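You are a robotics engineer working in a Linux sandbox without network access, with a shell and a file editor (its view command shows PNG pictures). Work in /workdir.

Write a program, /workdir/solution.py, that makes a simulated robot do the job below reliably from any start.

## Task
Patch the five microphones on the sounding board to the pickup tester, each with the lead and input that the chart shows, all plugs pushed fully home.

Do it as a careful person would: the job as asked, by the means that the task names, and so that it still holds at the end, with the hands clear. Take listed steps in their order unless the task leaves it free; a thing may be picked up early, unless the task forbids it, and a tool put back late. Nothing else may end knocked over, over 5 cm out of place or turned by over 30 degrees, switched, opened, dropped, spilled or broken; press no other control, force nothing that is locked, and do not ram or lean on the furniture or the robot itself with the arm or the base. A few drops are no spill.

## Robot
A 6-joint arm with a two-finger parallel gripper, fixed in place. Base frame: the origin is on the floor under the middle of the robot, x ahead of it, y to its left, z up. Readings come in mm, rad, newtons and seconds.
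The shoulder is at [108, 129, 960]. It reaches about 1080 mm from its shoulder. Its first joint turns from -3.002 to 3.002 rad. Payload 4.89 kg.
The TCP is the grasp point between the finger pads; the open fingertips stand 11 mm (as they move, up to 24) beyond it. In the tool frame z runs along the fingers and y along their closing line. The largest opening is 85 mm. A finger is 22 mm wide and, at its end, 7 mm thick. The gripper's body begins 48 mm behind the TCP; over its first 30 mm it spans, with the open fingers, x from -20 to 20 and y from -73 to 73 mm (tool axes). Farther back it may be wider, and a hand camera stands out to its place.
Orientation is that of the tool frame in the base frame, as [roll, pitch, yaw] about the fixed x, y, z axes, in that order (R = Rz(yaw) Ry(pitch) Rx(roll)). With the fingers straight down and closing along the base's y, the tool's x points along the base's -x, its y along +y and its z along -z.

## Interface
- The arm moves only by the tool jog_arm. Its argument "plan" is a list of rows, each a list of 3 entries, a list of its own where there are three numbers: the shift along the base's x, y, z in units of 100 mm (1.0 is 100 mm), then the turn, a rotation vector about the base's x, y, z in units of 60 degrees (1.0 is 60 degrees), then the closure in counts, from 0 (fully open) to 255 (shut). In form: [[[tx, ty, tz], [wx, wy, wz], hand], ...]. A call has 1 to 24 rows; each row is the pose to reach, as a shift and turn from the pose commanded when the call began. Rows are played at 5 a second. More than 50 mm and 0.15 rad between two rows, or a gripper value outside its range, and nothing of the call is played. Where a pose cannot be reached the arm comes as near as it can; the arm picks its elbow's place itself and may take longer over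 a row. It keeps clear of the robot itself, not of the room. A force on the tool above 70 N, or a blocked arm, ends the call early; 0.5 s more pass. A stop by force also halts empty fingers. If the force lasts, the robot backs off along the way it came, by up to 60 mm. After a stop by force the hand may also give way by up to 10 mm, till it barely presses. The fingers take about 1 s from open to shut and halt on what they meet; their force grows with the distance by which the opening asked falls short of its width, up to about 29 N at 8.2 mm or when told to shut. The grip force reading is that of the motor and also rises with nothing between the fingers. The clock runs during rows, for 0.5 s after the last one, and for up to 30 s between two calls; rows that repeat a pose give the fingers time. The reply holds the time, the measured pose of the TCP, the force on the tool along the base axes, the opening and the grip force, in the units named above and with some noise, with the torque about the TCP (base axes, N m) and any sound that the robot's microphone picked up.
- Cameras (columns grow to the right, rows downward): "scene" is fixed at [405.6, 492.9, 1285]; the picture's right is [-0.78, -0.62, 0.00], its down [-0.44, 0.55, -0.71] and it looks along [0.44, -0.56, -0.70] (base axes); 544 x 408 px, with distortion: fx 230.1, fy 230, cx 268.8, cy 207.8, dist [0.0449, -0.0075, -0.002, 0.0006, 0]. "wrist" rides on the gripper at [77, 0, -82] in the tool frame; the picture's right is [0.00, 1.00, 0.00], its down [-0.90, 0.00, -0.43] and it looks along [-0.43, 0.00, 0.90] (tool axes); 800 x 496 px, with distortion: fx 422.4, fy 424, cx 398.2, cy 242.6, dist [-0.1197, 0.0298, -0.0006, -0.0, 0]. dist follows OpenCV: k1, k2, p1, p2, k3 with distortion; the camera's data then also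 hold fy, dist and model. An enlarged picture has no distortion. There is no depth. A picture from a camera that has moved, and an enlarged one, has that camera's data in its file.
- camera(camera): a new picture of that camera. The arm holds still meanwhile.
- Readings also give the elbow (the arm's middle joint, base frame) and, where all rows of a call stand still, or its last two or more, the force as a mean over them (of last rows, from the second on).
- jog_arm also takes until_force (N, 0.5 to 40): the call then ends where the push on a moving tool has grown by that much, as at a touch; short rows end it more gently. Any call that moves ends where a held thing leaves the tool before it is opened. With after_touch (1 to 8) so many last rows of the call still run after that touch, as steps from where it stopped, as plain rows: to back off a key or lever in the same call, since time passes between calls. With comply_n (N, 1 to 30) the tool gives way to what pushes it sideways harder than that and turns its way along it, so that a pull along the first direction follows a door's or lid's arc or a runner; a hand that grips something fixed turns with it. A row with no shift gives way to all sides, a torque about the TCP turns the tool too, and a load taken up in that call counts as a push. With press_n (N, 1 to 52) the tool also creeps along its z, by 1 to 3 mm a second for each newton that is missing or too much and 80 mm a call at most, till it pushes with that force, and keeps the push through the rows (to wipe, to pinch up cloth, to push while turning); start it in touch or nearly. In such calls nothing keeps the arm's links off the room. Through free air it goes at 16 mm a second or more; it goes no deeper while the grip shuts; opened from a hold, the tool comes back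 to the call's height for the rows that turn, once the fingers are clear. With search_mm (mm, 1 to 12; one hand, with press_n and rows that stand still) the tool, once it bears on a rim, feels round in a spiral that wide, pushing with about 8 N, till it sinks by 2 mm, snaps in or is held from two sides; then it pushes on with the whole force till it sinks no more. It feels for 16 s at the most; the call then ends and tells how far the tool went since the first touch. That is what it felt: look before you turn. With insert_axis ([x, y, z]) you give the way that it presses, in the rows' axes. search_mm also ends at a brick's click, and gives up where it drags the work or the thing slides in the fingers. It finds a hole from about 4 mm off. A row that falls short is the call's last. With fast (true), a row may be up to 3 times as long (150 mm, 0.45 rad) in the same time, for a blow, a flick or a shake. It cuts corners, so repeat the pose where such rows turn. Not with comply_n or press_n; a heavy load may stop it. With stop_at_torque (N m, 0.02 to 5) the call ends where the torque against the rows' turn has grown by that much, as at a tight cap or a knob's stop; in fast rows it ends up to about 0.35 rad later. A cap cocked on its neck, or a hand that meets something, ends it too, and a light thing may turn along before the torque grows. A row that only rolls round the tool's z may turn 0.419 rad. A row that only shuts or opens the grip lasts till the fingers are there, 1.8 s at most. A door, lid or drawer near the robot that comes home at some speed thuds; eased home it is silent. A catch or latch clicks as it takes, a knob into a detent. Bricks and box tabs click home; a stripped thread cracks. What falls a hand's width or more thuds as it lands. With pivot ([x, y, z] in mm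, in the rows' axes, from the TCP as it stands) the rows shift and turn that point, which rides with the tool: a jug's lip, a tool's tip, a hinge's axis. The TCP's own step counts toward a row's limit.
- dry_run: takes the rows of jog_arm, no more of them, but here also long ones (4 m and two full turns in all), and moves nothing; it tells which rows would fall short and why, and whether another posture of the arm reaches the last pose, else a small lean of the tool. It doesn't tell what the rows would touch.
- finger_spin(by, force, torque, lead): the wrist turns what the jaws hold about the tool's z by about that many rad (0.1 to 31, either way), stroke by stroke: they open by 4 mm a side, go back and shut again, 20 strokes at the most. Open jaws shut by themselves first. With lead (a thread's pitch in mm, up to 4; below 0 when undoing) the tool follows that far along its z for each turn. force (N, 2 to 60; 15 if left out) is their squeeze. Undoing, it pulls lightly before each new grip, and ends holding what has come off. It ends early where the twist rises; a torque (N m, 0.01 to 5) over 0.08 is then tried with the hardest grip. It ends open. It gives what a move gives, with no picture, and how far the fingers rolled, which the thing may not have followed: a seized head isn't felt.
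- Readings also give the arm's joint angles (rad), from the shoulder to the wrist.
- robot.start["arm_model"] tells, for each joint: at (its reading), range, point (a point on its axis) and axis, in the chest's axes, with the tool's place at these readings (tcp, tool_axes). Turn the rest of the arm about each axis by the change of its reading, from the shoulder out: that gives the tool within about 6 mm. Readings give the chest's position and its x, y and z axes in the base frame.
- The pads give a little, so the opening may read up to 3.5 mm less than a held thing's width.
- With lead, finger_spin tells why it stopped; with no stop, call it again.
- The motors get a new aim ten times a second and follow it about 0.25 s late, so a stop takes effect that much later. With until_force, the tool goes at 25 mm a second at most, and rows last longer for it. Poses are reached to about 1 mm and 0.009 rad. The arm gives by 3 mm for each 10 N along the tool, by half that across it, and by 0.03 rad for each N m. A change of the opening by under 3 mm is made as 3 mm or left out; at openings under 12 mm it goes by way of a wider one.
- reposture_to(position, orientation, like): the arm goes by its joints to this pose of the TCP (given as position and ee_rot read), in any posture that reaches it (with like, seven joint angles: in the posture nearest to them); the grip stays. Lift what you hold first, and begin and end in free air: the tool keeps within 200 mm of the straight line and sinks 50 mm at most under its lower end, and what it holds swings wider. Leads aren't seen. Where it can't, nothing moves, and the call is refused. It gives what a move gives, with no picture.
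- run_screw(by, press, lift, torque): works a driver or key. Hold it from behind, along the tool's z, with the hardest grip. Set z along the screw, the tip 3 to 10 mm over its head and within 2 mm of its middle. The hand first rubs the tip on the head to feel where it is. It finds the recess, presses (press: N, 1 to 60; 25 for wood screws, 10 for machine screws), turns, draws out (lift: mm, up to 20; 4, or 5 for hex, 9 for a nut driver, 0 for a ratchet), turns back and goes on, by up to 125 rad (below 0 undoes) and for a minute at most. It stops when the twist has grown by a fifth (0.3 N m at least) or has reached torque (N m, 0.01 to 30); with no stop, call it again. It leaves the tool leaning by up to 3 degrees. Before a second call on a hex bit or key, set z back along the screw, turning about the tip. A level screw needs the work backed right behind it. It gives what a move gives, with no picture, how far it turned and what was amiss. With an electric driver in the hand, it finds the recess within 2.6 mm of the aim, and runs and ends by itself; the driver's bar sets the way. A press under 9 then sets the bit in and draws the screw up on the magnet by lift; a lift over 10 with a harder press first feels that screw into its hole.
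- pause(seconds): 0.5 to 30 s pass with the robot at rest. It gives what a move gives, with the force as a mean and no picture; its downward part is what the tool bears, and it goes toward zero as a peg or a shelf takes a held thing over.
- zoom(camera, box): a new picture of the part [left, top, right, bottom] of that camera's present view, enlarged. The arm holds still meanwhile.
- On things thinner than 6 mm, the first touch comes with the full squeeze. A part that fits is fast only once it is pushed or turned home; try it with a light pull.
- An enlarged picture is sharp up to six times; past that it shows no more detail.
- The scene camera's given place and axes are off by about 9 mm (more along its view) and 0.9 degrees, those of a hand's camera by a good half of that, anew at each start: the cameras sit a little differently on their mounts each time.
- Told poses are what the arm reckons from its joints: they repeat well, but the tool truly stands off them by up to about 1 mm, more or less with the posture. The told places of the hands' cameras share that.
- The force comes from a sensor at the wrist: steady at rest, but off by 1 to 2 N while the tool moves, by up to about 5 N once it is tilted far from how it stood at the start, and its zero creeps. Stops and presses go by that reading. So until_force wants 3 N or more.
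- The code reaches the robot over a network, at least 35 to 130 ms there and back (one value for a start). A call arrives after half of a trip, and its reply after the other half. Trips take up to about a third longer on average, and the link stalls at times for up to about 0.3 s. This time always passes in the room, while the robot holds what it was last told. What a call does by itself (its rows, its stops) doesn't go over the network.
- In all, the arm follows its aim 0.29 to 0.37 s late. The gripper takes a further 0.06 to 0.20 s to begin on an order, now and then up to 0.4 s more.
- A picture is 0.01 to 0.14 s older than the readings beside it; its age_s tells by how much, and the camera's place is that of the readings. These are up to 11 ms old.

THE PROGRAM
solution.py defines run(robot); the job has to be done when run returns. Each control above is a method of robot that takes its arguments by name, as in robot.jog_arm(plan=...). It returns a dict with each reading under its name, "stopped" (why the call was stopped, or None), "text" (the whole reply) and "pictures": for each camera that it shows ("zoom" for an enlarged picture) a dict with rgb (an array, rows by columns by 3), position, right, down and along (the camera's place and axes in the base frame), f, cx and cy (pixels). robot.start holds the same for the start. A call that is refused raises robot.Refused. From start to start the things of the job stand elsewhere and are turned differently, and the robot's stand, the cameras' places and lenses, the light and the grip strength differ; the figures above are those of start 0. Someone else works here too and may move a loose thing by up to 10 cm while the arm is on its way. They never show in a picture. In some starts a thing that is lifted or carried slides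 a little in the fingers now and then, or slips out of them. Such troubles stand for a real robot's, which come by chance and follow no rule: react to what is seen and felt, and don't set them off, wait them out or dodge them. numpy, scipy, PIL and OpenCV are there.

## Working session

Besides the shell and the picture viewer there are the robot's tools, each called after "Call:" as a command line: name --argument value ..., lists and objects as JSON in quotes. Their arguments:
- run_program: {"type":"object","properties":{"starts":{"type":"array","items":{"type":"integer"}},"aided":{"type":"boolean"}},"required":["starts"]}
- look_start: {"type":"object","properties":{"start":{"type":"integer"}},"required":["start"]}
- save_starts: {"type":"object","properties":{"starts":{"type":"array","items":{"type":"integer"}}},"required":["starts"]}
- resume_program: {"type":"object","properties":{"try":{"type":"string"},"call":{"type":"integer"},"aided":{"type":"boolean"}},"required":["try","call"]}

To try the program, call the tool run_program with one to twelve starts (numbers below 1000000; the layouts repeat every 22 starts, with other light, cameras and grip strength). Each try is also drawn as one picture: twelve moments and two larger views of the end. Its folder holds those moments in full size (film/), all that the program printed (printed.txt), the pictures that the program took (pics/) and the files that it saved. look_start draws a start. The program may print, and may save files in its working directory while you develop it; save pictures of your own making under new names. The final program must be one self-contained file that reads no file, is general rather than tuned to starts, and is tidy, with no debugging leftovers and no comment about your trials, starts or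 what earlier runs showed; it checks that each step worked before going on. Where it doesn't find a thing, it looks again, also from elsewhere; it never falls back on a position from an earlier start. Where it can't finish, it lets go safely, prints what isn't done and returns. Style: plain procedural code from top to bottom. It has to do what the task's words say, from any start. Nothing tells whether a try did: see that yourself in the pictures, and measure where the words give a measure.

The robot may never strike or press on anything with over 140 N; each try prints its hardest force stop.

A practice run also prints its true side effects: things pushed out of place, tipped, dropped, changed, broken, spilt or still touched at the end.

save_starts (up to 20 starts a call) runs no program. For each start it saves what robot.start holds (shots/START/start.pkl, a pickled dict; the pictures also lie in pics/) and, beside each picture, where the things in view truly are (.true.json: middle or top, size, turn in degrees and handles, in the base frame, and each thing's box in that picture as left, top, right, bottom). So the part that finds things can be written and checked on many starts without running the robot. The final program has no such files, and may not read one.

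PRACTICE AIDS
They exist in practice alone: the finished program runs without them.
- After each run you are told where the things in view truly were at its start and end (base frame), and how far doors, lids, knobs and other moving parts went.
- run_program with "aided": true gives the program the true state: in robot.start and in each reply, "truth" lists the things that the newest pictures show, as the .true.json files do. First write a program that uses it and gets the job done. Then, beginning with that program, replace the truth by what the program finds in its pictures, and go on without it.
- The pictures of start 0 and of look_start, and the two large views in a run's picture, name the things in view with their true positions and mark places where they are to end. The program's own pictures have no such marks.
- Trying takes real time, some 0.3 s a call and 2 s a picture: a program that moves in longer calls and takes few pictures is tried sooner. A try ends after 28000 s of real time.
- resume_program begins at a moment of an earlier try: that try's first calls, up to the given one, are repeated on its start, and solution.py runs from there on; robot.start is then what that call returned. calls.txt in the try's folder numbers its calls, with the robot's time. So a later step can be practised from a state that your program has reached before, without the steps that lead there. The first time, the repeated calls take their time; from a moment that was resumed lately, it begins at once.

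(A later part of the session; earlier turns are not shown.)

View /workdir/runs/003_start8/pics/000_scene.png

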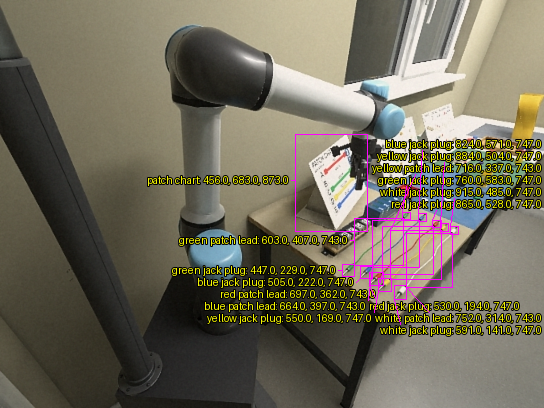

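View /workdir/runs/003_start8/pics/000_wrist.png

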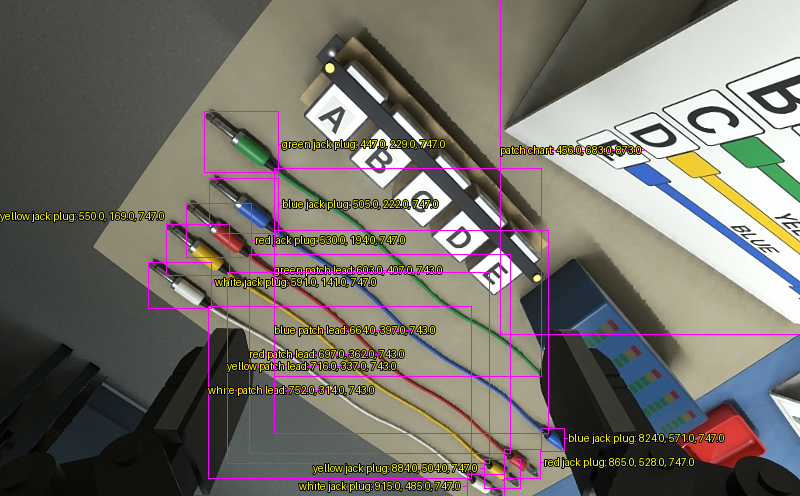

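```bash
cd /workdir; python3 -c "
import json
for s in range(20,40):
    t=json.load(open(f'shots/{s}/pics/000_scene.true.json'))
    print(s,[(x['name'][0],[int(v) for v in x.get('centre')[:2]],int(x.get('yaw'))) for x in t['things'] if  'lead' not in x['name']])
import glob
names=set()
for f in glob.glob('shots/*/pics/*.true.json'):
    for x in json.load(open(f))['things']: names.add(x['name'])
print(names)
import pickle,numpy as np,cv2
ims=[]
for s in range(22):
    d=pickle.load(open(f'shots/{s}/start.pkl','rb'))
    p=d['pictures']['wrist']
    im=cv2.resize(p['rgb'],(480,298),interpolation=cv2.INTER_AREA); cv2.putText(im,str(s),(5,25),0,1,(255,0,0),2); ims.append(im)
a=ims[2:]
cv2.imwrite(f'v/w.png',np.vstack([np.hstack(a[i*4:i*4+4]) for i in range(5)])[...,::-1])
"
```

```text
20 [('r', [449, 252], -48), ('w', [489, 202], -52), ('w', [839, 520], -51), ('g', [409, 356], -51), ('y', [472, 231], -49), ('b', [423, 295], -49)]
21 [('r', [507, 174], -49), ('r', [842, 507], -49), ('w', [647, 192], -39), ('g', [435, 270], -49), ('g', [769, 606], -49), ('y', [566, 139], -46), ('y', [883, 490], -46), ('b', [502, 230], -50), ('b', [839, 563], -49), ('p', [391, 657], 43)]
22 [('r', [500, 171], -49), ('r', [835, 505], -49), ('w', [539, 80], -47), ('w', [860, 427], -47), ('g', [388, 222], -52), ('g', [736, 542], -51), ('y', [585, 183], -47), ('y', [905, 532], -46), ('b', [461, 194], -51), ('b', [805, 519], -50)]
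23 [('r', [532, 199], -49), ('r', [867, 532], -49), ('w', [571, 107], -49), ('w', [902, 445], -48), ('g', [428, 247], -50), ('g', [768, 576], -50), ('y', [531, 154], -51), ('y', [878, 474], -51), ('b', [504, 226], -48), ('b', [831, 568], -48), ('p', [372, 630], 51)]
24 [('r', [475, 209], -48), ('r', [804, 548], -48), ('w', [560, 174], -48), ('w', [890, 513], -48), ('g', [479, 330], -44), ('y', [529, 190], -46), ('y', [845, 542], -46), ('b', [462, 384], -36), ('b', [831, 661], -48), ('p', [454, 736], 39)]
25 [('r', [439, 185], -49), ('r', [773, 520], -49), ('w', [538, 182], -51), ('g', [409, 293], -49), ('g', [744, 628], -49), ('y', [486, 181], -50), ('y', [825, 512], -49), ('b', [418, 222], -49), ('b', [752, 557], -49)]
26 [('r', [433, 254], -50), ('r', [774, 583], -50), ('w', [539, 240], -50), ('w', [878, 570], -49), ('g', [362, 342], -50), ('y', [503, 248], -49), ('y', [834, 586], -48), ('b', [399, 294], -50), ('b', [737, 624], -49), ('p', [384, 726], 47)]
27 [('r', [481, 230], -50), ('r', [818, 562], -49), ('w', [556, 191], -51), ('w', [901, 513], -51), ('g', [416, 307], -51), ('g', [759, 632], -50), ('y', [521, 225], -49), ('y', [856, 559], -49), ('b', [459, 278], -51), ('b', [804, 602], -51)]
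28 [('r', [425, 244], -49), ('r', [760, 578], -49), ('w', [537, 226], -47), ('w', [860, 572], -47), ('g', [405, 363], -53), ('g', [762, 674], -53), ('y', [494, 244], -48), ('y', [820, 587], -47), ('b', [384, 253], -48), ('b', [712, 594], -48)]
29 [('r', [438, 115], -50), ('r', [779, 443], -50), ('w', [494, 62], -32), ('w', [833, 372], -39), ('g', [367, 227], -52), ('y', [582, 106], 152), ('y', [886, 462], -40), ('b', [420, 142], -48)]
30 [('r', [530, 194], -49), ('r', [865, 528], -49), ('w', [591, 141], -47), ('w', [915, 485], -47), ('g', [447, 229], -46), ('g', [760, 583], -45), ('y', [550, 169], -49), ('y', [884, 504], -49), ('b', [505, 222], -47), ('b', [825, 571], -46), ('p', [457, 683], 61)]
31 [('r', [451, 262], -50), ('r', [790, 592], -49), ('w', [551, 225], -49), ('w', [883, 563], -48), ('g', [385, 369], -54), ('g', [744, 677], -53), ('y', [501, 245], -50), ('y', [842, 573], -50), ('b', [427, 292], -49), ('b', [761, 627], -49), ('p', [350, 721], 52)]
32 [('r', [410, 145], -49), ('r', [745, 479], -49), ('w', [470, 108], -49), ('w', [804, 442], -49), ('g', [385, 235], -45), ('g', [695, 593], -45), ('y', [444, 134], -49), ('y', [778, 468], -49), ('b', [389, 180], -48), ('b', [716, 521], -48)]
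33 [('r', [376, 187], -49), ('r', [713, 520], -49), ('w', [436, 138], -48), ('w', [763, 480], -47), ('g', [376, 291], -41), ('g', [661, 668], -41), ('y', [398, 165], -50), ('y', [736, 496], -49), ('b', [392, 249], -46), ('b', [710, 599], -46), ('p', [307, 721], 52)]
34 [('r', [609, 214], -49), ('r', [942, 549], -49), ('w', [608, 102], -49), ('w', [940, 439], -48), ('g', [534, 255], -44), ('g', [836, 619], -43), ('y', [559, 120], -50), ('y', [899, 449], -50), ('b', [522, 176], -48), ('b', [849, 517], -48), ('p', [485, 592], 49)]
35 [('r', [472, 282], -50), ('r', [809, 613], -49), ('w', [502, 192], -47), ('w', [822, 540], -46), ('g', [414, 349], -47), ('g', [735, 697], -46), ('y', [479, 240], -49), ('y', [813, 575], -49), ('b', [417, 298], -50), ('b', [754, 629], -49)]
36 [('r', [489, 296], -49), ('r', [820, 634], -48), ('w', [500, 177], -47), ('w', [820, 526], -46), ('g', [451, 365], -44), ('y', [508, 263], -48), ('y', [838, 602], -48), ('b', [430, 394], -36)]
37 [('r', [418, 302], -49), ('w', [489, 239], -49), ('g', [379, 364], -49), ('y', [461, 280], -47), ('b', [391, 328], -49)]
38 [('r', [453, 196], -49), ('r', [787, 530], -49), ('w', [532, 140], -47), ('w', [856, 484], -47), ('g', [410, 267], 126), ('g', [730, 609], -49), ('y', [478, 149], -47), ('y', [799, 496], -46), ('b', [403, 323], -53), ('b', [764, 604], 153), ('p', [335, 559], 45)]
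39 [('r', [451, 197], -49), ('r', [783, 533], -48), ('w', [564, 185], -49), ('g', [379, 277], -48), ('y', [491, 120], -46), ('y', [808, 471], -46), ('b', [427, 222], -49), ('b', [761, 556], -49), ('p', [301, 590], 44)]
{'yellow jack plug', 'green patch lead', 'red jack plug', 'blue jack plug', 'patch chart', 'white patch lead', 'red patch lead', 'green jack plug', 'white jack plug', 'blue patch lead', 'yellow patch lead'}
```

View /workdir/v/w.png

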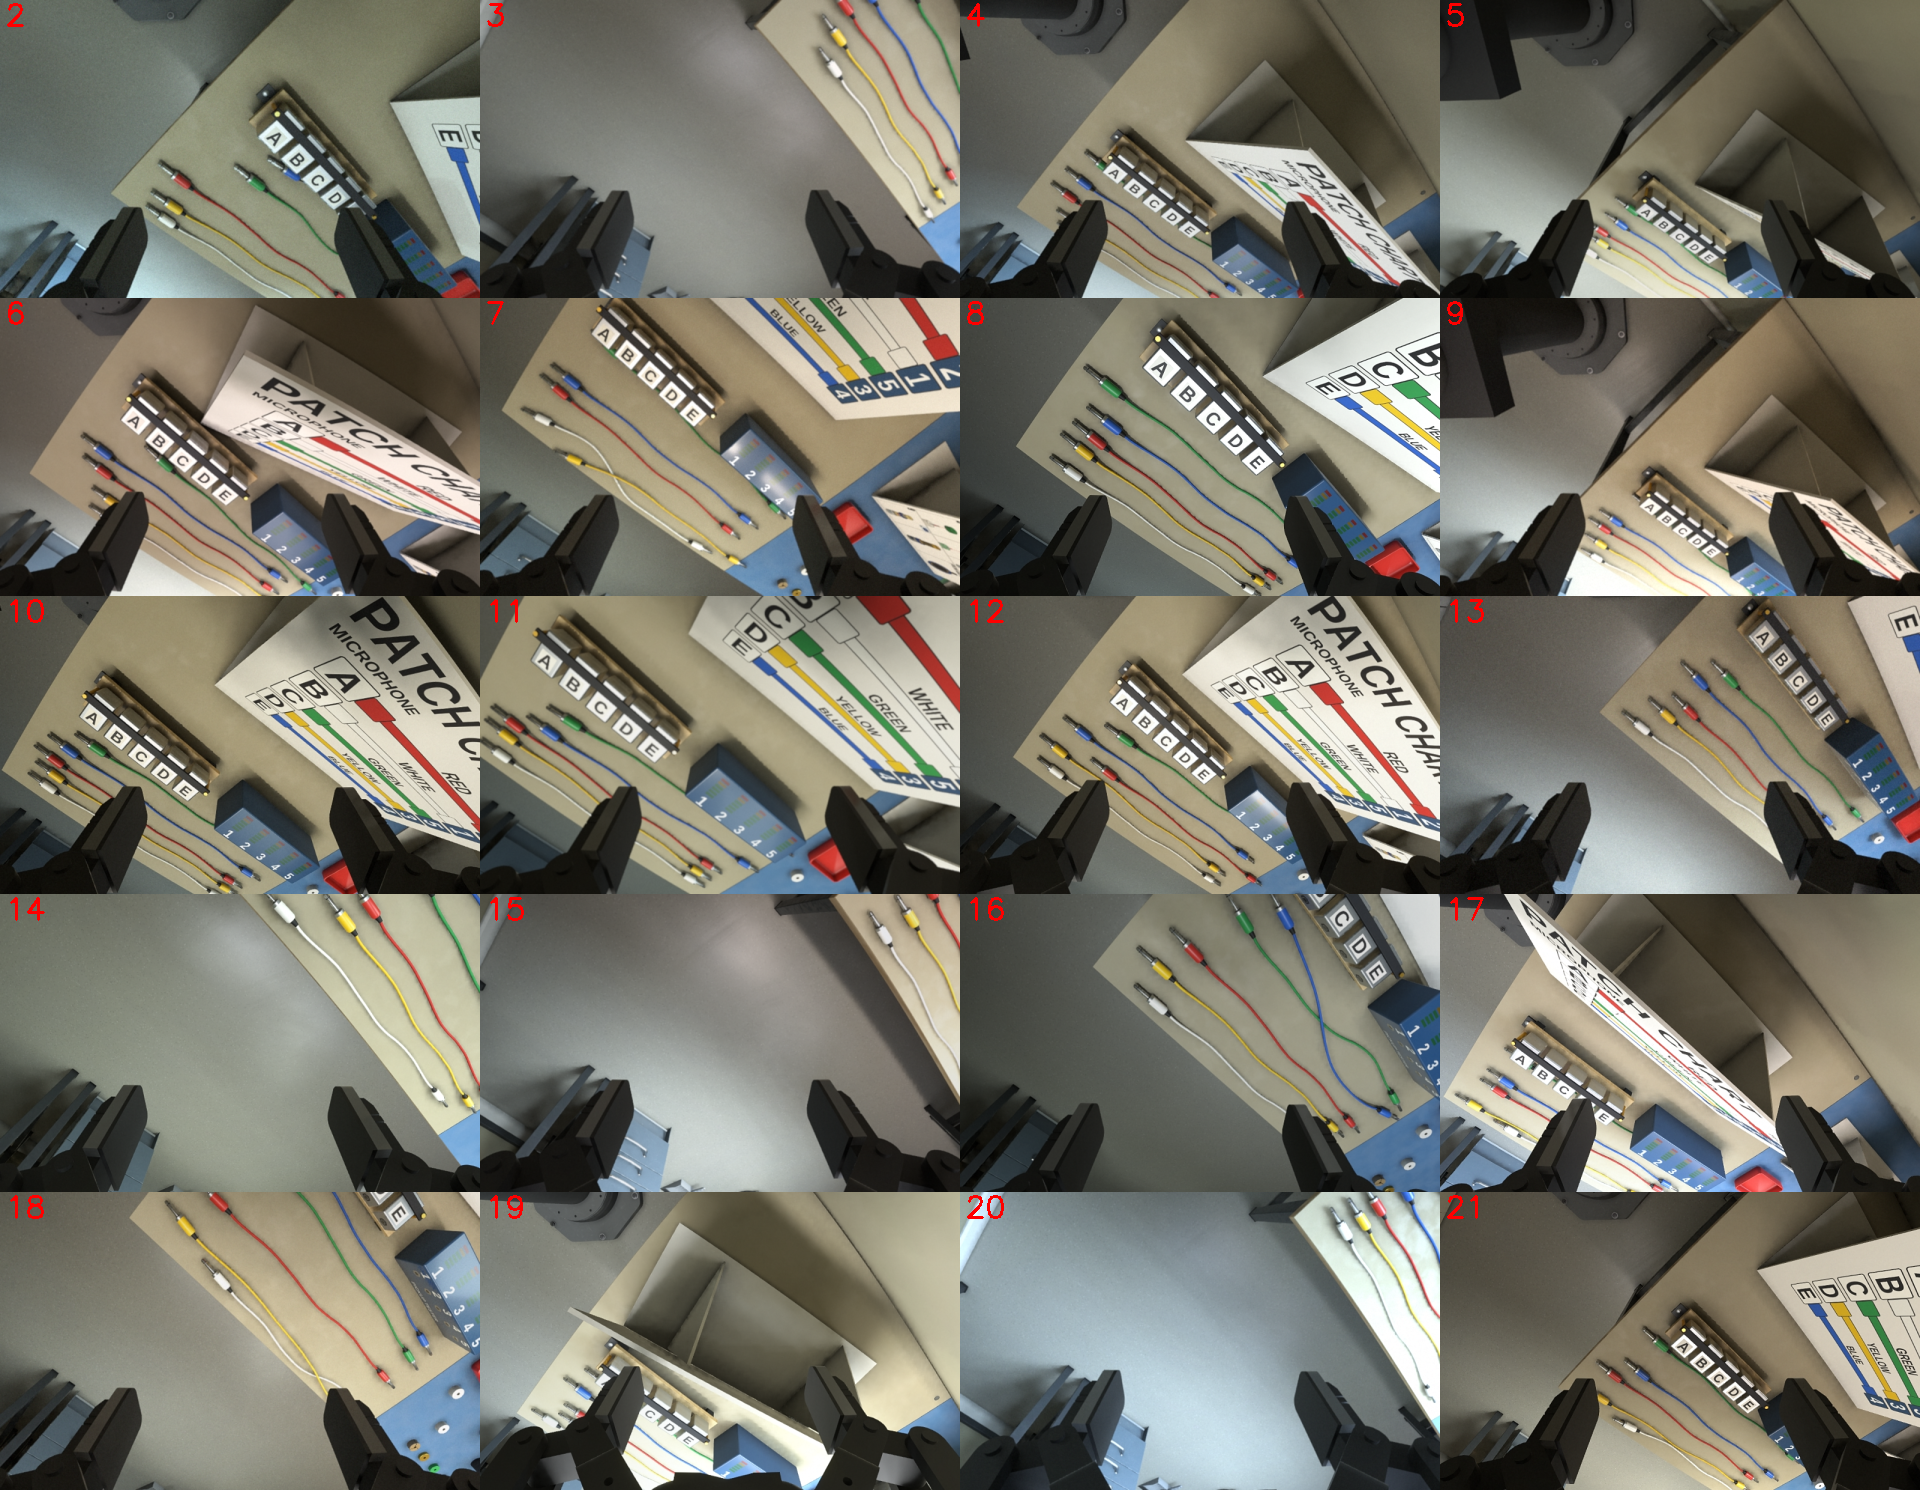

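```bash
cd /workdir; cat > solution.py <<'EOF'
import numpy as np, cv2, pickle
from scipy.spatial.transform import Rotation as Rot

def pose(r): return np.array(r['position'],float), Rot.from_euler('xyz', r['ee_rot']).as_matrix()
def tool_R(heading, pitch=0.0):
    h=np.array([np.cos(heading),np.sin(heading),0]); z=np.array([0,0,-1.0])
    x=-h; y=np.cross(z,x)
    R=np.c_[x,y,z]
    return R@Rot.from_rotvec([0,-pitch,0]).as_matrix()
def run(robot):
    st={'r':robot.start}
    def move(p,R,hand=0):
        p0,R0=pose(st['r']); d=np.array(p)-p0; w=Rot.from_matrix(R@R0.T).as_rotvec()
        n=int(max(np.linalg.norm(d)/45,np.linalg.norm(w)/0.14))+1
        rows=[[list(d*k/n/100),list(w*k/n/(np.pi/3)),hand] for k in range(1,n+1)]
        r=robot.jog_arm(plan=rows); st['r']=r; print(r['text']); print(list(r.keys())); return r
    p0,R0=pose(robot.start)
    move([p0[0],p0[1],1100],R0)
    H=np.radians(135)
    move([680,330,1100],tool_R(np.radians(60)))
    move([680,330,1100],tool_R(H,0.1))
    r=robot.camera(camera='wrist'); print(r['text'])
    move([680,330,1000],tool_R(H,0.6))
    r=robot.camera(camera='wrist')
    move([560,340,900],tool_R(H,0.5))
    r=robot.camera(camera='wrist')
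    r=robot.zoom(camera='wrist',box=[200,50,600,298]); print(r['text'],{k:v for k,v in r['pictures']['zoom'].items() if k!='rgb'},r['pictures']['zoom']['rgb'].shape)
    move([530,360,830],tool_R(H,0.5))
    r=robot.camera(camera='wrist')
    r=robot.camera(camera='scene')
    move([720,550,830],tool_R(H,0.5))
    r=robot.camera(camera='wrist')
    r=robot.zoom(camera='wrist',box=[200,50,600,298])
EOF
```

```text
(no output)
```

Call:
run_program --starts '[8]'

```text
start 8: the program ran to its end; ended at 13 s after 15 calls; force stops 0; side effects: none; picture: runs/005_start8/film.png
truly, at the start (base frame, mm): red patch lead middle [697.0, 362.0, 743.0]; red jack plug middle [530.0, 194.0, 747.0], turned -49.0 degrees; red jack plug middle [865.0, 528.0, 747.0], turned -49.0 degrees; white patch lead middle [752.0, 314.0, 743.0]; white jack plug middle [591.0, 141.0, 747.0], turned -47.0 degrees; white jack plug middle [915.0, 485.0, 747.0], turned -47.0 degrees; green patch lead middle [603.0, 407.0, 743.0]; green jack plug middle [447.0, 229.0, 747.0], turned -46.0 degrees; green jack plug middle [760.0, 583.0, 747.0], turned -45.0 degrees; yellow patch lead middle [716.0, 337.0, 743.0]; yellow jack plug middle [550.0, 169.0, 747.0], turned -49.0 degrees; yellow jack plug middle [884.0, 504.0, 747.0], turned -49.0 degrees; blue patch lead middle [664.0, 397.0, 743.0]; blue jack plug middle [505.0, 222.0, 747.0], turned -47.0 degrees; blue jack plug middle [824.0, 571.0, 747.0], turned -46.0 degrees; patch chart middle [456.0, 683.0, 873.0], turned 61.0 degrees
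truly, at the end (base frame, mm): red patch lead middle [697.0, 362.0, 743.0]; red jack plug middle [530.0, 194.0, 747.0], turned -49.0 degrees; red jack plug middle [865.0, 528.0, 747.0], turned -49.0 degrees; white patch lead middle [752.0, 314.0, 743.0]; white jack plug middle [591.0, 141.0, 747.0], turned -47.0 degrees; white jack plug middle [915.0, 485.0, 747.0], turned -47.0 degrees; green patch lead middle [603.0, 407.0, 743.0]; green jack plug middle [447.0, 229.0, 747.0], turned -46.0 degrees; green jack plug middle [760.0, 583.0, 747.0], turned -45.0 degrees; yellow patch lead middle [716.0, 337.0, 743.0]; yellow jack plug middle [550.0, 169.0, 747.0], turned -49.0 degrees; yellow jack plug middle [884.0, 504.0, 747.0], turned -49.0 degrees; blue patch lead middle [664.0, 397.0, 743.0]; blue jack plug middle [505.0, 222.0, 747.0], turned -47.0 degrees; blue jack plug middle [824.0, 571.0, 747.0], turned -46.0 degrees; piezo ring middle [890.0, 715.0, 747.0], turned 45.0 degrees
t position: [-0.0, -0.1, 960.1]
chest axes: [[1.0, -0.0001, -0.0001], [0.0001, 1.0, 0.0001], [0.0001, -0.0001, 1.0]]
['stopped', 'text', 'time', 'position', 'ee_rot', 'ft_force', 'torque', 'width', 'gripper_force', 'joint angles', 'elbow', "joints allow a turn about the tool's z of", 'chest position', 'chest axes', 'pictures']
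time: 9.4
position: [559.6, 340.3, 900.7]
ee_rot: [-3.136, 0.499, -0.786]
ft_force: [1.3, -0.8, 0.2]
torque: [0.13, 0.13, 0.05]
width: 85.2
gripper_force: 0.1
joint angles: [0.204, 0.457, 0.0, 1.648, 1.819, 1.155, -2.211]
elbow: [242.9, 45.0, 1341.1]
joints allow a turn about the tool's z of: [5.236, -0.698]
chest position: [-0.2, -0.0, 960.1]
chest axes: [[1.0, 0.0001, 0.0], [-0.0001, 1.0, 0.0], [0.0, 0.0, 1.0]]
['stopped', 'text', 'time', 'position', 'ee_rot', 'ft_force', 'torque', 'width', 'gripper_force', 'joint angles', 'elbow', "joints allow a turn about the tool's z of", 'chest position', 'chest axes', 'pictures']
1.90 times; it has an f, cx and cy of its own {'position': array([635.2, 265.7, 935.4]), 'right': array([-0.7096, -0.7046, -0.0036]), 'down': array([-0.4153,  0.4142,  0.8099]), 'along': array([-0.5692,  0.5762, -0.5865]), 'f': 802.8, 'cx': 396.1, 'cy': 387.3, 'age_s': 0.041} (499, 800, 3)
time: 10.7
position: [530.3, 360.4, 829.7]
ee_rot: [3.138, 0.501, -0.787]
ft_force: [1.0, -0.8, 0.3]
torque: [0.11, 0.08, 0.04]
width: 85.2
gripper_force: 0.0
joint angles: [0.25, 0.525, 0.0, 1.765, 2.016, 1.147, -2.166]
elbow: [265.0, 59.0, 1328.0]
joints allow a turn about the tool's z of: [5.236, -0.873]
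chest position: [-0.1, -0.0, 960.1]
chest axes: [[1.0, 0.0, 0.0], [0.0, 1.0, 0.0], [0.0, 0.0, 1.0]]
['stopped', 'text', 'time', 'position', 'ee_rot', 'ft_force', 'torque', 'width', 'gripper_force', 'joint angles', 'elbow', "joints allow a turn about the tool's z of", 'chest position', 'chest axes', 'pictures']
time: 12.7
position: [719.5, 549.9, 830.0]
ee_rot: [3.135, 0.499, -0.787]
ft_force: [0.8, -0.1, -0.2]
torque: [0.04, 0.07, 0.05]
width: 85.2
gripper_force: 0.0
joint angles: [0.41, 1.134, 0.0, 0.632, 1.564, 1.112, -1.993]
elbow: [410.9, 160.0, 1139.0]
joints allow a turn about the tool's z of: [5.061, -1.047]
chest position: [-0.1, -0.0, 960.1]
chest axes: [[1.0, 0.0001, 0.0], [-0.0001, 1.0, 0.0], [0.0, 0.0, 1.0]]
['stopped', 'text', 'time', 'position', 'ee_rot', 'ft_force', 'torque', 'width', 'gripper_force', 'joint angles', 'elbow', "joints allow a turn about the tool's z of", 'chest position', 'chest axes', 'pictures']
```

```bash
cd /workdir; ls -R runs/005_start8 | head -70; cat runs/005_start8/calls.txt | cut -c1-200
```

```text
runs/005_start8:
calls.txt
film
film.png
pics
printed.txt
solution.py

runs/005_start8/film:
00_0s.png
01_0s.png
02_6s.png
03_6s.png
04_6s.png
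05_6s.png
06_11s.png
07_11s.png
08_11s.png
09_11s.png
10_13s.png
11_13s.png

runs/005_start8/pics:
000_scene.json
000_scene.png
000_wrist.json
000_wrist.png
005_wrist.json
005_wrist.png
007_wrist.json
007_wrist.png
009_wrist.json
009_wrist.png
010_zoom.json
010_zoom.png
012_wrist.json
012_wrist.png
013_scene.json
013_scene.png
015_wrist.json
015_wrist.png
016_zoom.json
016_zoom.png
1 1.1 s jog_arm
2 3.4 s jog_arm
3 6.1 s jog_arm
4 6.2 s camera
5 7.7 s jog_arm
6 7.7 s camera
7 9.4 s jog_arm
8 9.4 s camera
9 9.5 s zoom
10 10.7 s jog_arm
11 10.7 s camera
12 10.8 s camera
13 12.7 s jog_arm
14 12.8 s camera
15 12.9 s zoom
```

View /workdir/runs/005_start8/film.png

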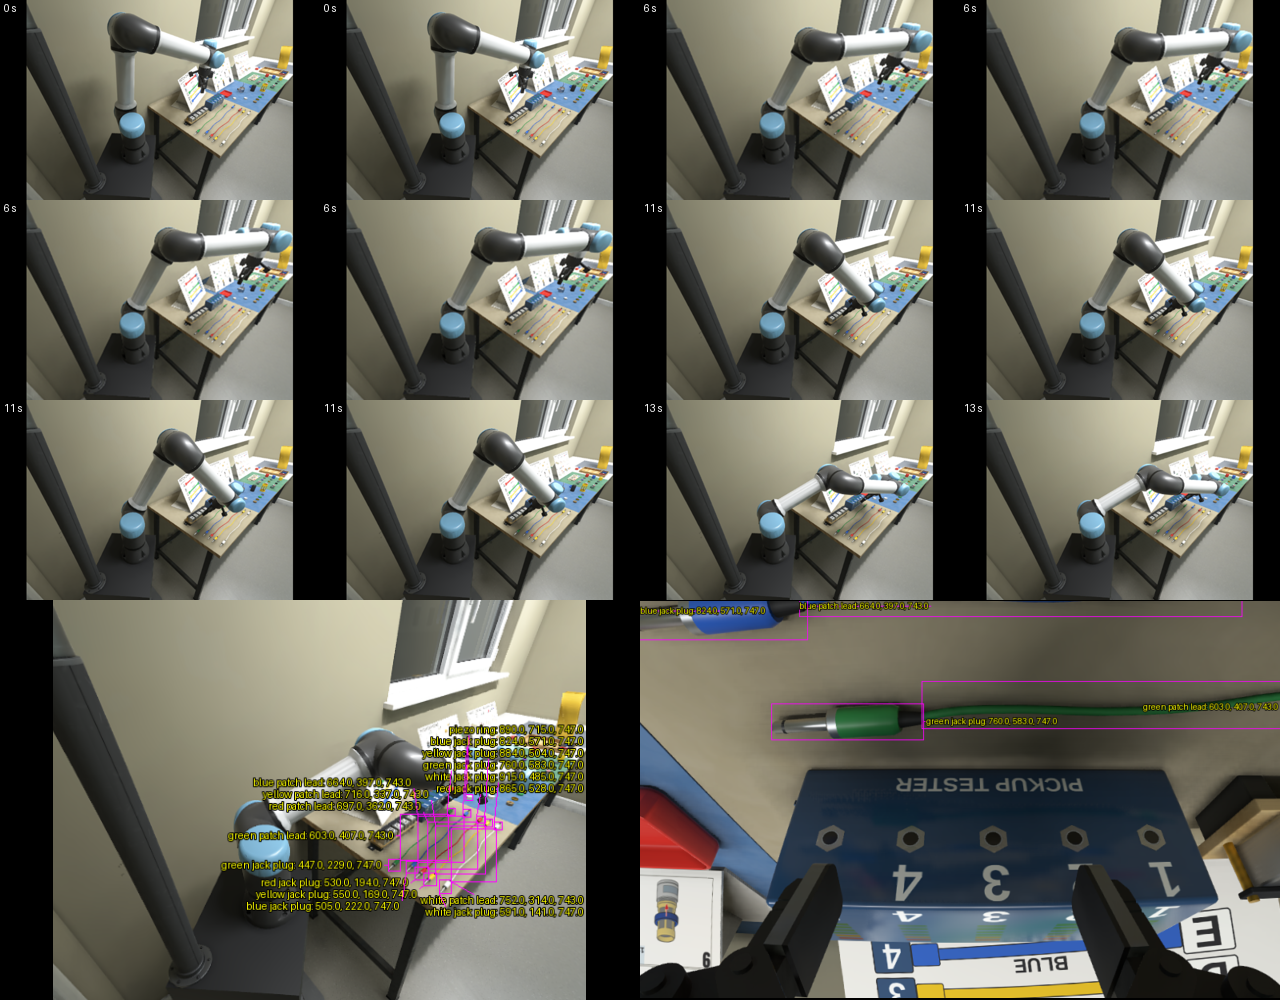

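```bash
cd /workdir; cat > mos.py <<'EOF'
import sys,cv2,numpy as np
# usage: mos.py out cols rot scale files...
out,cols,rot,sc=sys.argv[1],int(sys.argv[2]),int(sys.argv[3]),float(sys.argv[4])
ims=[]
for f in sys.argv[5:]:
    im=cv2.imread(f)
    if rot: im=im[::-1,::-1].copy()
    im=cv2.resize(im,None,fx=sc,fy=sc,interpolation=cv2.INTER_AREA if sc<1 else cv2.INTER_CUBIC)
    cv2.putText(im,f.replace('runs/','').replace('pics/','').replace('.png',''),(3,14),0,0.45,(255,0,255),1); ims.append(im)
h=max(i.shape[0] for i in ims);w=max(i.shape[1] for i in ims)
rows=(len(ims)+cols-1)//cols
M=np.zeros((rows*h,cols*w,3),np.uint8)
for k,i in enumerate(ims): M[k//cols*h:k//cols*h+i.shape[0],k%cols*w:k%cols*w+i.shape[1]]=i
cv2.imwrite(out,M)
EOF
d=runs/005_start8/pics; python3 mos.py v/a.png 2 1 1 $d/005_wrist.png $d/007_wrist.png $d/009_wrist.png $d/010_zoom.png $d/012_wrist.png $d/016_zoom.png
```

```text
(no output)
```

View /workdir/v/a.png

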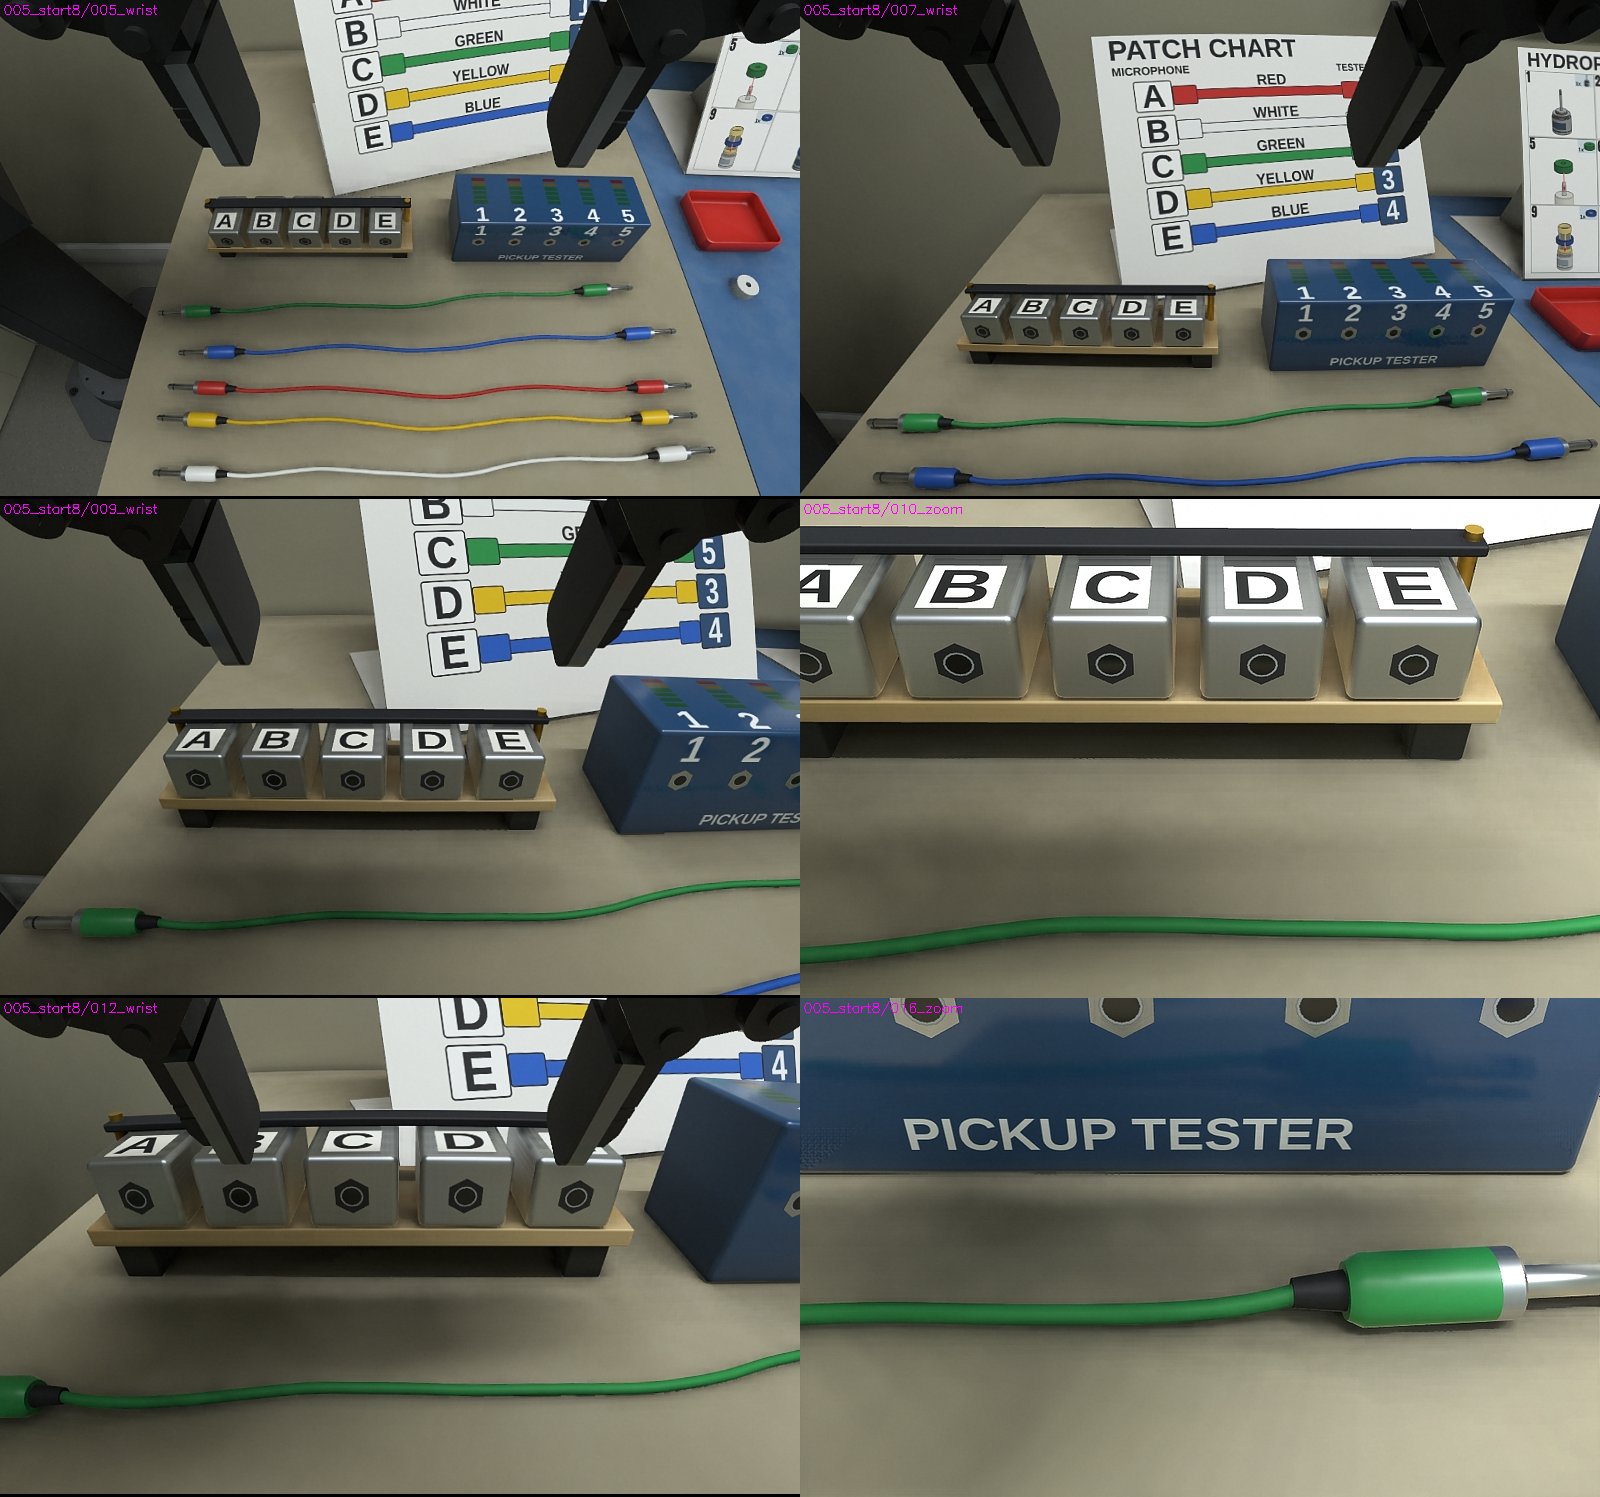

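```bash
cd /workdir; cat > geo.py <<'EOF'
import numpy as np, cv2, json
def load(f):
    c=json.load(open(f.replace('.png','.json')))
    for k in('position','right','down','along'): c[k]=np.array(c[k],float)
    c['rgb']=cv2.imread(f)[...,::-1].copy(); return c
def K(c): return np.array([[c['f'],0,c['cx']],[0,c.get('fy',c['f']),c['cy']],[0,0,1]])
def D(c): return np.array(c.get('dist',[0]*5),float)
def ray(c,uv):
    n=cv2.undistortPoints(np.array(uv,float).reshape(-1,1,2),K(c),D(c)).reshape(-1,2)
    d=n[:,:1]*c['right']+n[:,1:]*c['down']+c['along']; return d/np.linalg.norm(d,axis=1,keepdims=True)
def tri(obs):
    A=np.zeros((3,3));b=np.zeros(3)
    for c,uv in obs:
        d=ray(c,uv)[0];M=np.eye(3)-np.outer(d,d);A+=M;b+=M@c['position']
    return np.linalg.solve(A,b)
def plane(c,uv,p,n):
    d=ray(c,uv);t=((np.array(p)-c['position'])@n)/(d@n);return c['position']+d*t[:,None]
EOF
python3 -c "
from geo import *
np.set_printoptions(precision=1,suppress=True)
d='runs/005_start8/pics/'
c5,c7,c9,c10,c12,c15,c16=[load(d+n+'.png') for n in ['005_wrist','007_wrist','009_wrist','010_zoom','012_wrist','015_wrist','016_zoom']]
def F(x,y,col,row,h=496): return [799-(x-800*col),h-1-(y-499*row)]
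a=[(227,241),(266,241),(305,241),(345,241),(385,241)]
b=[(198,779),(274,780),(352,780),(432,781),(511,781)]
c=[(136,1197),(240,1196),(351,1196),(466,1196),(576,1197)]
P=np.array([tri([(c5,F(*i,0,0)),(c9,F(*j,0,1)),(c12,F(*k,0,2))]) for i,j,k in zip(a,b,c)]);print(P,np.linalg.norm(np.diff(P,axis=0),axis=1))
a=[(479,242),(514,242),(549,242),(584,242),(618,242)]
b=[(1303,333),(1348,333),(1393,332),(1437,331),(1478,330)]
c=[((x-640)*1.25,(y-601)*1.25) for x,y in [(1151,837),(1074,838),(993,838),(910,838),(830,837)]]
Q=np.array([tri([(c5,F(*i,0,0)),(c7,F(*j,1,0)),(c15,k)]) for i,j,k in zip(a,b,c)]);print(Q,np.linalg.norm(np.diff(Q,axis=0),axis=1))
u=Q[-1]-Q[0];n=np.array([-u[1],u[0],0]);n/=np.linalg.norm(n)
print('tester top, bottom',plane(c7,[F(1393,302,1,0),F(1393,370,1,0),F(1272,370,1,0),F(1498,368,1,0)],Q[2],n))
u=P[-1]-P[0];n=np.array([-u[1],u[0],0]);n/=np.linalg.norm(n)
print('mic',plane(c10,[F(*q,1,1,499) for q in [(1110,618),(1110,698),(1054,664),(1174,664),(1110,644),(1110,684),(1087,664),(1133,664),(1097,664),(1124,664)]],P[2],n))
print('plug',plane(c15,[((x-640)*1.25,(y-601)*1.25) for x,y in [(773,723),(828,722),(836,722),(900,719),(922,717)]],[0,0,747],np.array([0,0,1.])))
"; python3 mos.py v/a.png 1 0 2 runs/005_start8/pics/015_wrist.png
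```

```text
[[430.5 311.8 787.8]
 [461.6 342.5 787.7]
 [491.8 373.3 787.1]
 [522.7 404.3 786.8]
 [553.4 435.2 786.6]] [43.8 43.1 43.8 43.6]
[[625.6 507.8 786.8]
 [653.  536.  785.9]
 [681.3 564.1 785.9]
 [710.  591.8 786.5]
 [737.9 619.6 786.5]] [39.3 39.8 39.9 39.4]
tester top, bottom [[675.3 558.1 819.1]
 [688.9 571.7 741.1]
 [608.7 491.8 744. ]
 [764.5 646.9 739. ]]
mic [[492.4 373.9 804. ]
 [491.1 372.6 774.5]
 [480.3 361.8 787.6]
 [504.6 386.2 787.6]
 [492.  373.5 794.9]
 [491.3 372.8 780. ]
 [487.  368.5 787.6]
 [496.3 377.9 787.6]
 [489.  370.5 787.6]
 [494.5 376.  787.6]]
plug [[783.  610.7 747. ]
 [763.7 591.8 747. ]
 [761.  589.2 747. ]
 [740.5 567.1 747. ]
 [734.  559.1 747. ]]
```

```bash
cd /workdir; cat > solution.py <<'EOF'
import numpy as np, cv2, pickle
from scipy.spatial.transform import Rotation as Rot
def pose(r): return np.array(r['position'],float), Rot.from_euler('xyz', r['ee_rot']).as_matrix()
def tool_R(az, lean=0.0):
    az=np.radians(az); lean=np.radians(lean)
    x=np.array([np.cos(az),np.sin(az),0]); z=np.array([0,0,-1.0])
    return np.c_[x,np.cross(z,x),z]@Rot.from_rotvec([0,lean,0]).as_matrix()
CAM=np.array([77,0,-82.]); AL=np.array([-0.431,0,0.902])
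def run(robot):
    st={'r':robot.start}
    def move(p,R,hand=0):
        p0,R0=pose(st['r']); d=np.array(p)-p0; w=Rot.from_matrix(R@R0.T).as_rotvec()
        n=int(max(np.linalg.norm(d)/45,np.linalg.norm(w)/0.14))+1
        rows=[[list(d*k/n/100),list(w*k/n/(np.pi/3)),hand] for k in range(1,n+1)]
        r=robot.jog_arm(plan=rows); st['r']=r
        e=np.linalg.norm(pose(r)[0]-p)
        if e>3 or r['stopped']: print(p,r['text'])
        return r
    def look(t,az,lean,dist):
        R=tool_R(az,lean); move(np.array(t)-R@(CAM+AL*dist),R)
        r=robot.camera(camera='wrist'); print(r['position'],r['joint angles'])
    p0,R0=pose(robot.start)
    move([p0[0],p0[1],1130],R0)
    move([600,330,1130],tool_R(130))
    look([640,400,740],135,35,480)
    look([520,520,800],135,62,480)
    look([470,390,785],135,62,260)
    look([660,580,785],135,62,260)
    move([600,330,1050],tool_R(130))
    move([600,330,1050],tool_R(40))
    move([600,330,1050],tool_R(-45))
    look([590,460,760],-45,-8,480)
    look([470,390,785],-45,-25,260)
    look([660,580,785],-45,-25,260)
    look([400,640,880],-45,-35,550)
EOF
```

```text
(no output)
```

Call:
run_program --starts '[0,2]'

```text
start 0: the program crashed; ended at 6 s after 4 calls; force stops 0; side effects: none; picture: runs/006_start0/film.png
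truly, at the start (base frame, mm): red patch lead middle [667.0, 339.0, 743.0]; red jack plug middle [500.0, 171.0, 747.0], turned -49.0 degrees; red jack plug middle [835.0, 505.0, 747.0], turned -49.0 degrees; white patch lead middle [699.0, 254.0, 743.0]; white jack plug middle [539.0, 80.0, 747.0], turned -47.0 degrees; white jack plug middle [860.0, 427.0, 747.0], turned -47.0 degrees; green patch lead middle [562.0, 383.0, 743.0]; green jack plug middle [388.0, 222.0, 747.0], turned -52.0 degrees; green jack plug middle [736.0, 542.0, 747.0], turned -51.0 degrees; yellow patch lead middle [744.0, 358.0, 743.0]; yellow jack plug middle [585.0, 183.0, 747.0], turned -47.0 degrees; yellow jack plug middle [905.0, 532.0, 747.0], turned -46.0 degrees; blue patch lead middle [633.0, 358.0, 743.0]; blue jack plug middle [461.0, 194.0, 747.0], turned -51.0 degrees; blue jack plug middle [805.0, 519.0, 747.0], turned -50.0 degrees
truly, at the end (base frame, mm): red patch lead middle [667.0, 339.0, 743.0]; red jack plug middle [500.0, 171.0, 747.0], turned -49.0 degrees; red jack plug middle [835.0, 505.0, 747.0], turned -49.0 degrees; white patch lead middle [699.0, 254.0, 743.0]; white jack plug middle [539.0, 80.0, 747.0], turned -47.0 degrees; white jack plug middle [860.0, 427.0, 747.0], turned -47.0 degrees; green patch lead middle [562.0, 383.0, 743.0]; green jack plug middle [388.0, 222.0, 747.0], turned -52.0 degrees; green jack plug middle [736.0, 542.0, 747.0], turned -51.0 degrees; yellow patch lead middle [744.0, 358.0, 743.0]; yellow jack plug middle [585.0, 183.0, 747.0], turned -47.0 degrees; yellow jack plug middle [905.0, 532.0, 747.0], turned -46.0 degrees; blue patch lead middle [633.0, 358.0, 743.0]; blue jack plug middle [461.0, 194.0, 747.0], turned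 -51.0 degrees; blue jack plug middle [805.0, 519.0, 747.0], turned -50.0 degrees
Traceback (most recent call last):
  File "solution.py", line 25, in run
    look([640,400,740],135,35,480)
    ~~~~^^^^^^^^^^^^^^^^^^^^^^^^^^
  File "solution.py", line 21, in look
    r=robot.camera(camera='wrist'); print(r['position'],r['joint angles'])
                                          ~^^^^^^^^^^^^
KeyError: 'position'

start 2: the program crashed; ended at 6 s after 4 calls; force stops 0; side effects: none; picture: runs/006_start2/film.png
truly, at the start (base frame, mm): red patch lead middle [639.0, 379.0, 743.0]; red jack plug middle [475.0, 209.0, 747.0], turned -48.0 degrees; red jack plug middle [804.0, 548.0, 747.0], turned -48.0 degrees; white patch lead middle [725.0, 344.0, 743.0]; white jack plug middle [560.0, 174.0, 747.0], turned -48.0 degrees; white jack plug middle [890.0, 513.0, 747.0], turned -48.0 degrees; green patch lead middle [638.0, 502.0, 743.0]; green jack plug middle [479.0, 330.0, 747.0], turned -44.0 degrees; green jack plug middle [792.0, 678.0, 747.0], turned -47.0 degrees; yellow patch lead middle [686.0, 366.0, 743.0]; yellow jack plug middle [529.0, 190.0, 747.0], turned -46.0 degrees; yellow jack plug middle [845.0, 542.0, 747.0], turned -46.0 degrees; blue patch lead middle [637.0, 531.0, 744.0]; blue jack plug middle [462.0, 384.0, 747.0], turned -36.0 degrees; blue jack plug middle [831.0, 661.0, 747.0], turned -48.0 degrees
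truly, at the end (base frame, mm): red patch lead middle [639.0, 379.0, 743.0]; red jack plug middle [475.0, 209.0, 747.0], turned -48.0 degrees; red jack plug middle [804.0, 548.0, 747.0], turned -48.0 degrees; white patch lead middle [725.0, 344.0, 743.0]; white jack plug middle [560.0, 174.0, 747.0], turned -48.0 degrees; white jack plug middle [890.0, 513.0, 747.0], turned -48.0 degrees; green patch lead middle [638.0, 502.0, 743.0]; green jack plug middle [479.0, 330.0, 747.0], turned -44.0 degrees; green jack plug middle [792.0, 678.0, 747.0], turned -47.0 degrees; yellow patch lead middle [686.0, 366.0, 743.0]; yellow jack plug middle [529.0, 190.0, 747.0], turned -46.0 degrees; yellow jack plug middle [845.0, 542.0, 747.0], turned -46.0 degrees; blue patch lead middle [637.0, 531.0, 744.0]; blue jack plug middle [462.0, 384.0, 747.0], turned -36.0 degrees; blue jack plug middle [831.0, 661.0, 747.0], turned -48.0 degrees
Traceback (most recent call last):
  File "solution.py", line 25, in run
    look([640,400,740],135,35,480)
    ~~~~^^^^^^^^^^^^^^^^^^^^^^^^^^
  File "solution.py", line 21, in look
    r=robot.camera(camera='wrist'); print(r['position'],r['joint angles'])
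                                          ~^^^^^^^^^^^^
KeyError: 'position'
```

```bash
cd /workdir; sed -i "s/r=robot.camera(camera='wrist'); print(r\['position'\],r\['joint angles'\])/robot.camera(camera='wrist'); print(st['r']['position'],st['r']['joint angles'])/; s/tool_R(40)/tool_R(220)/" solution.py
```

```text
(no output)
```

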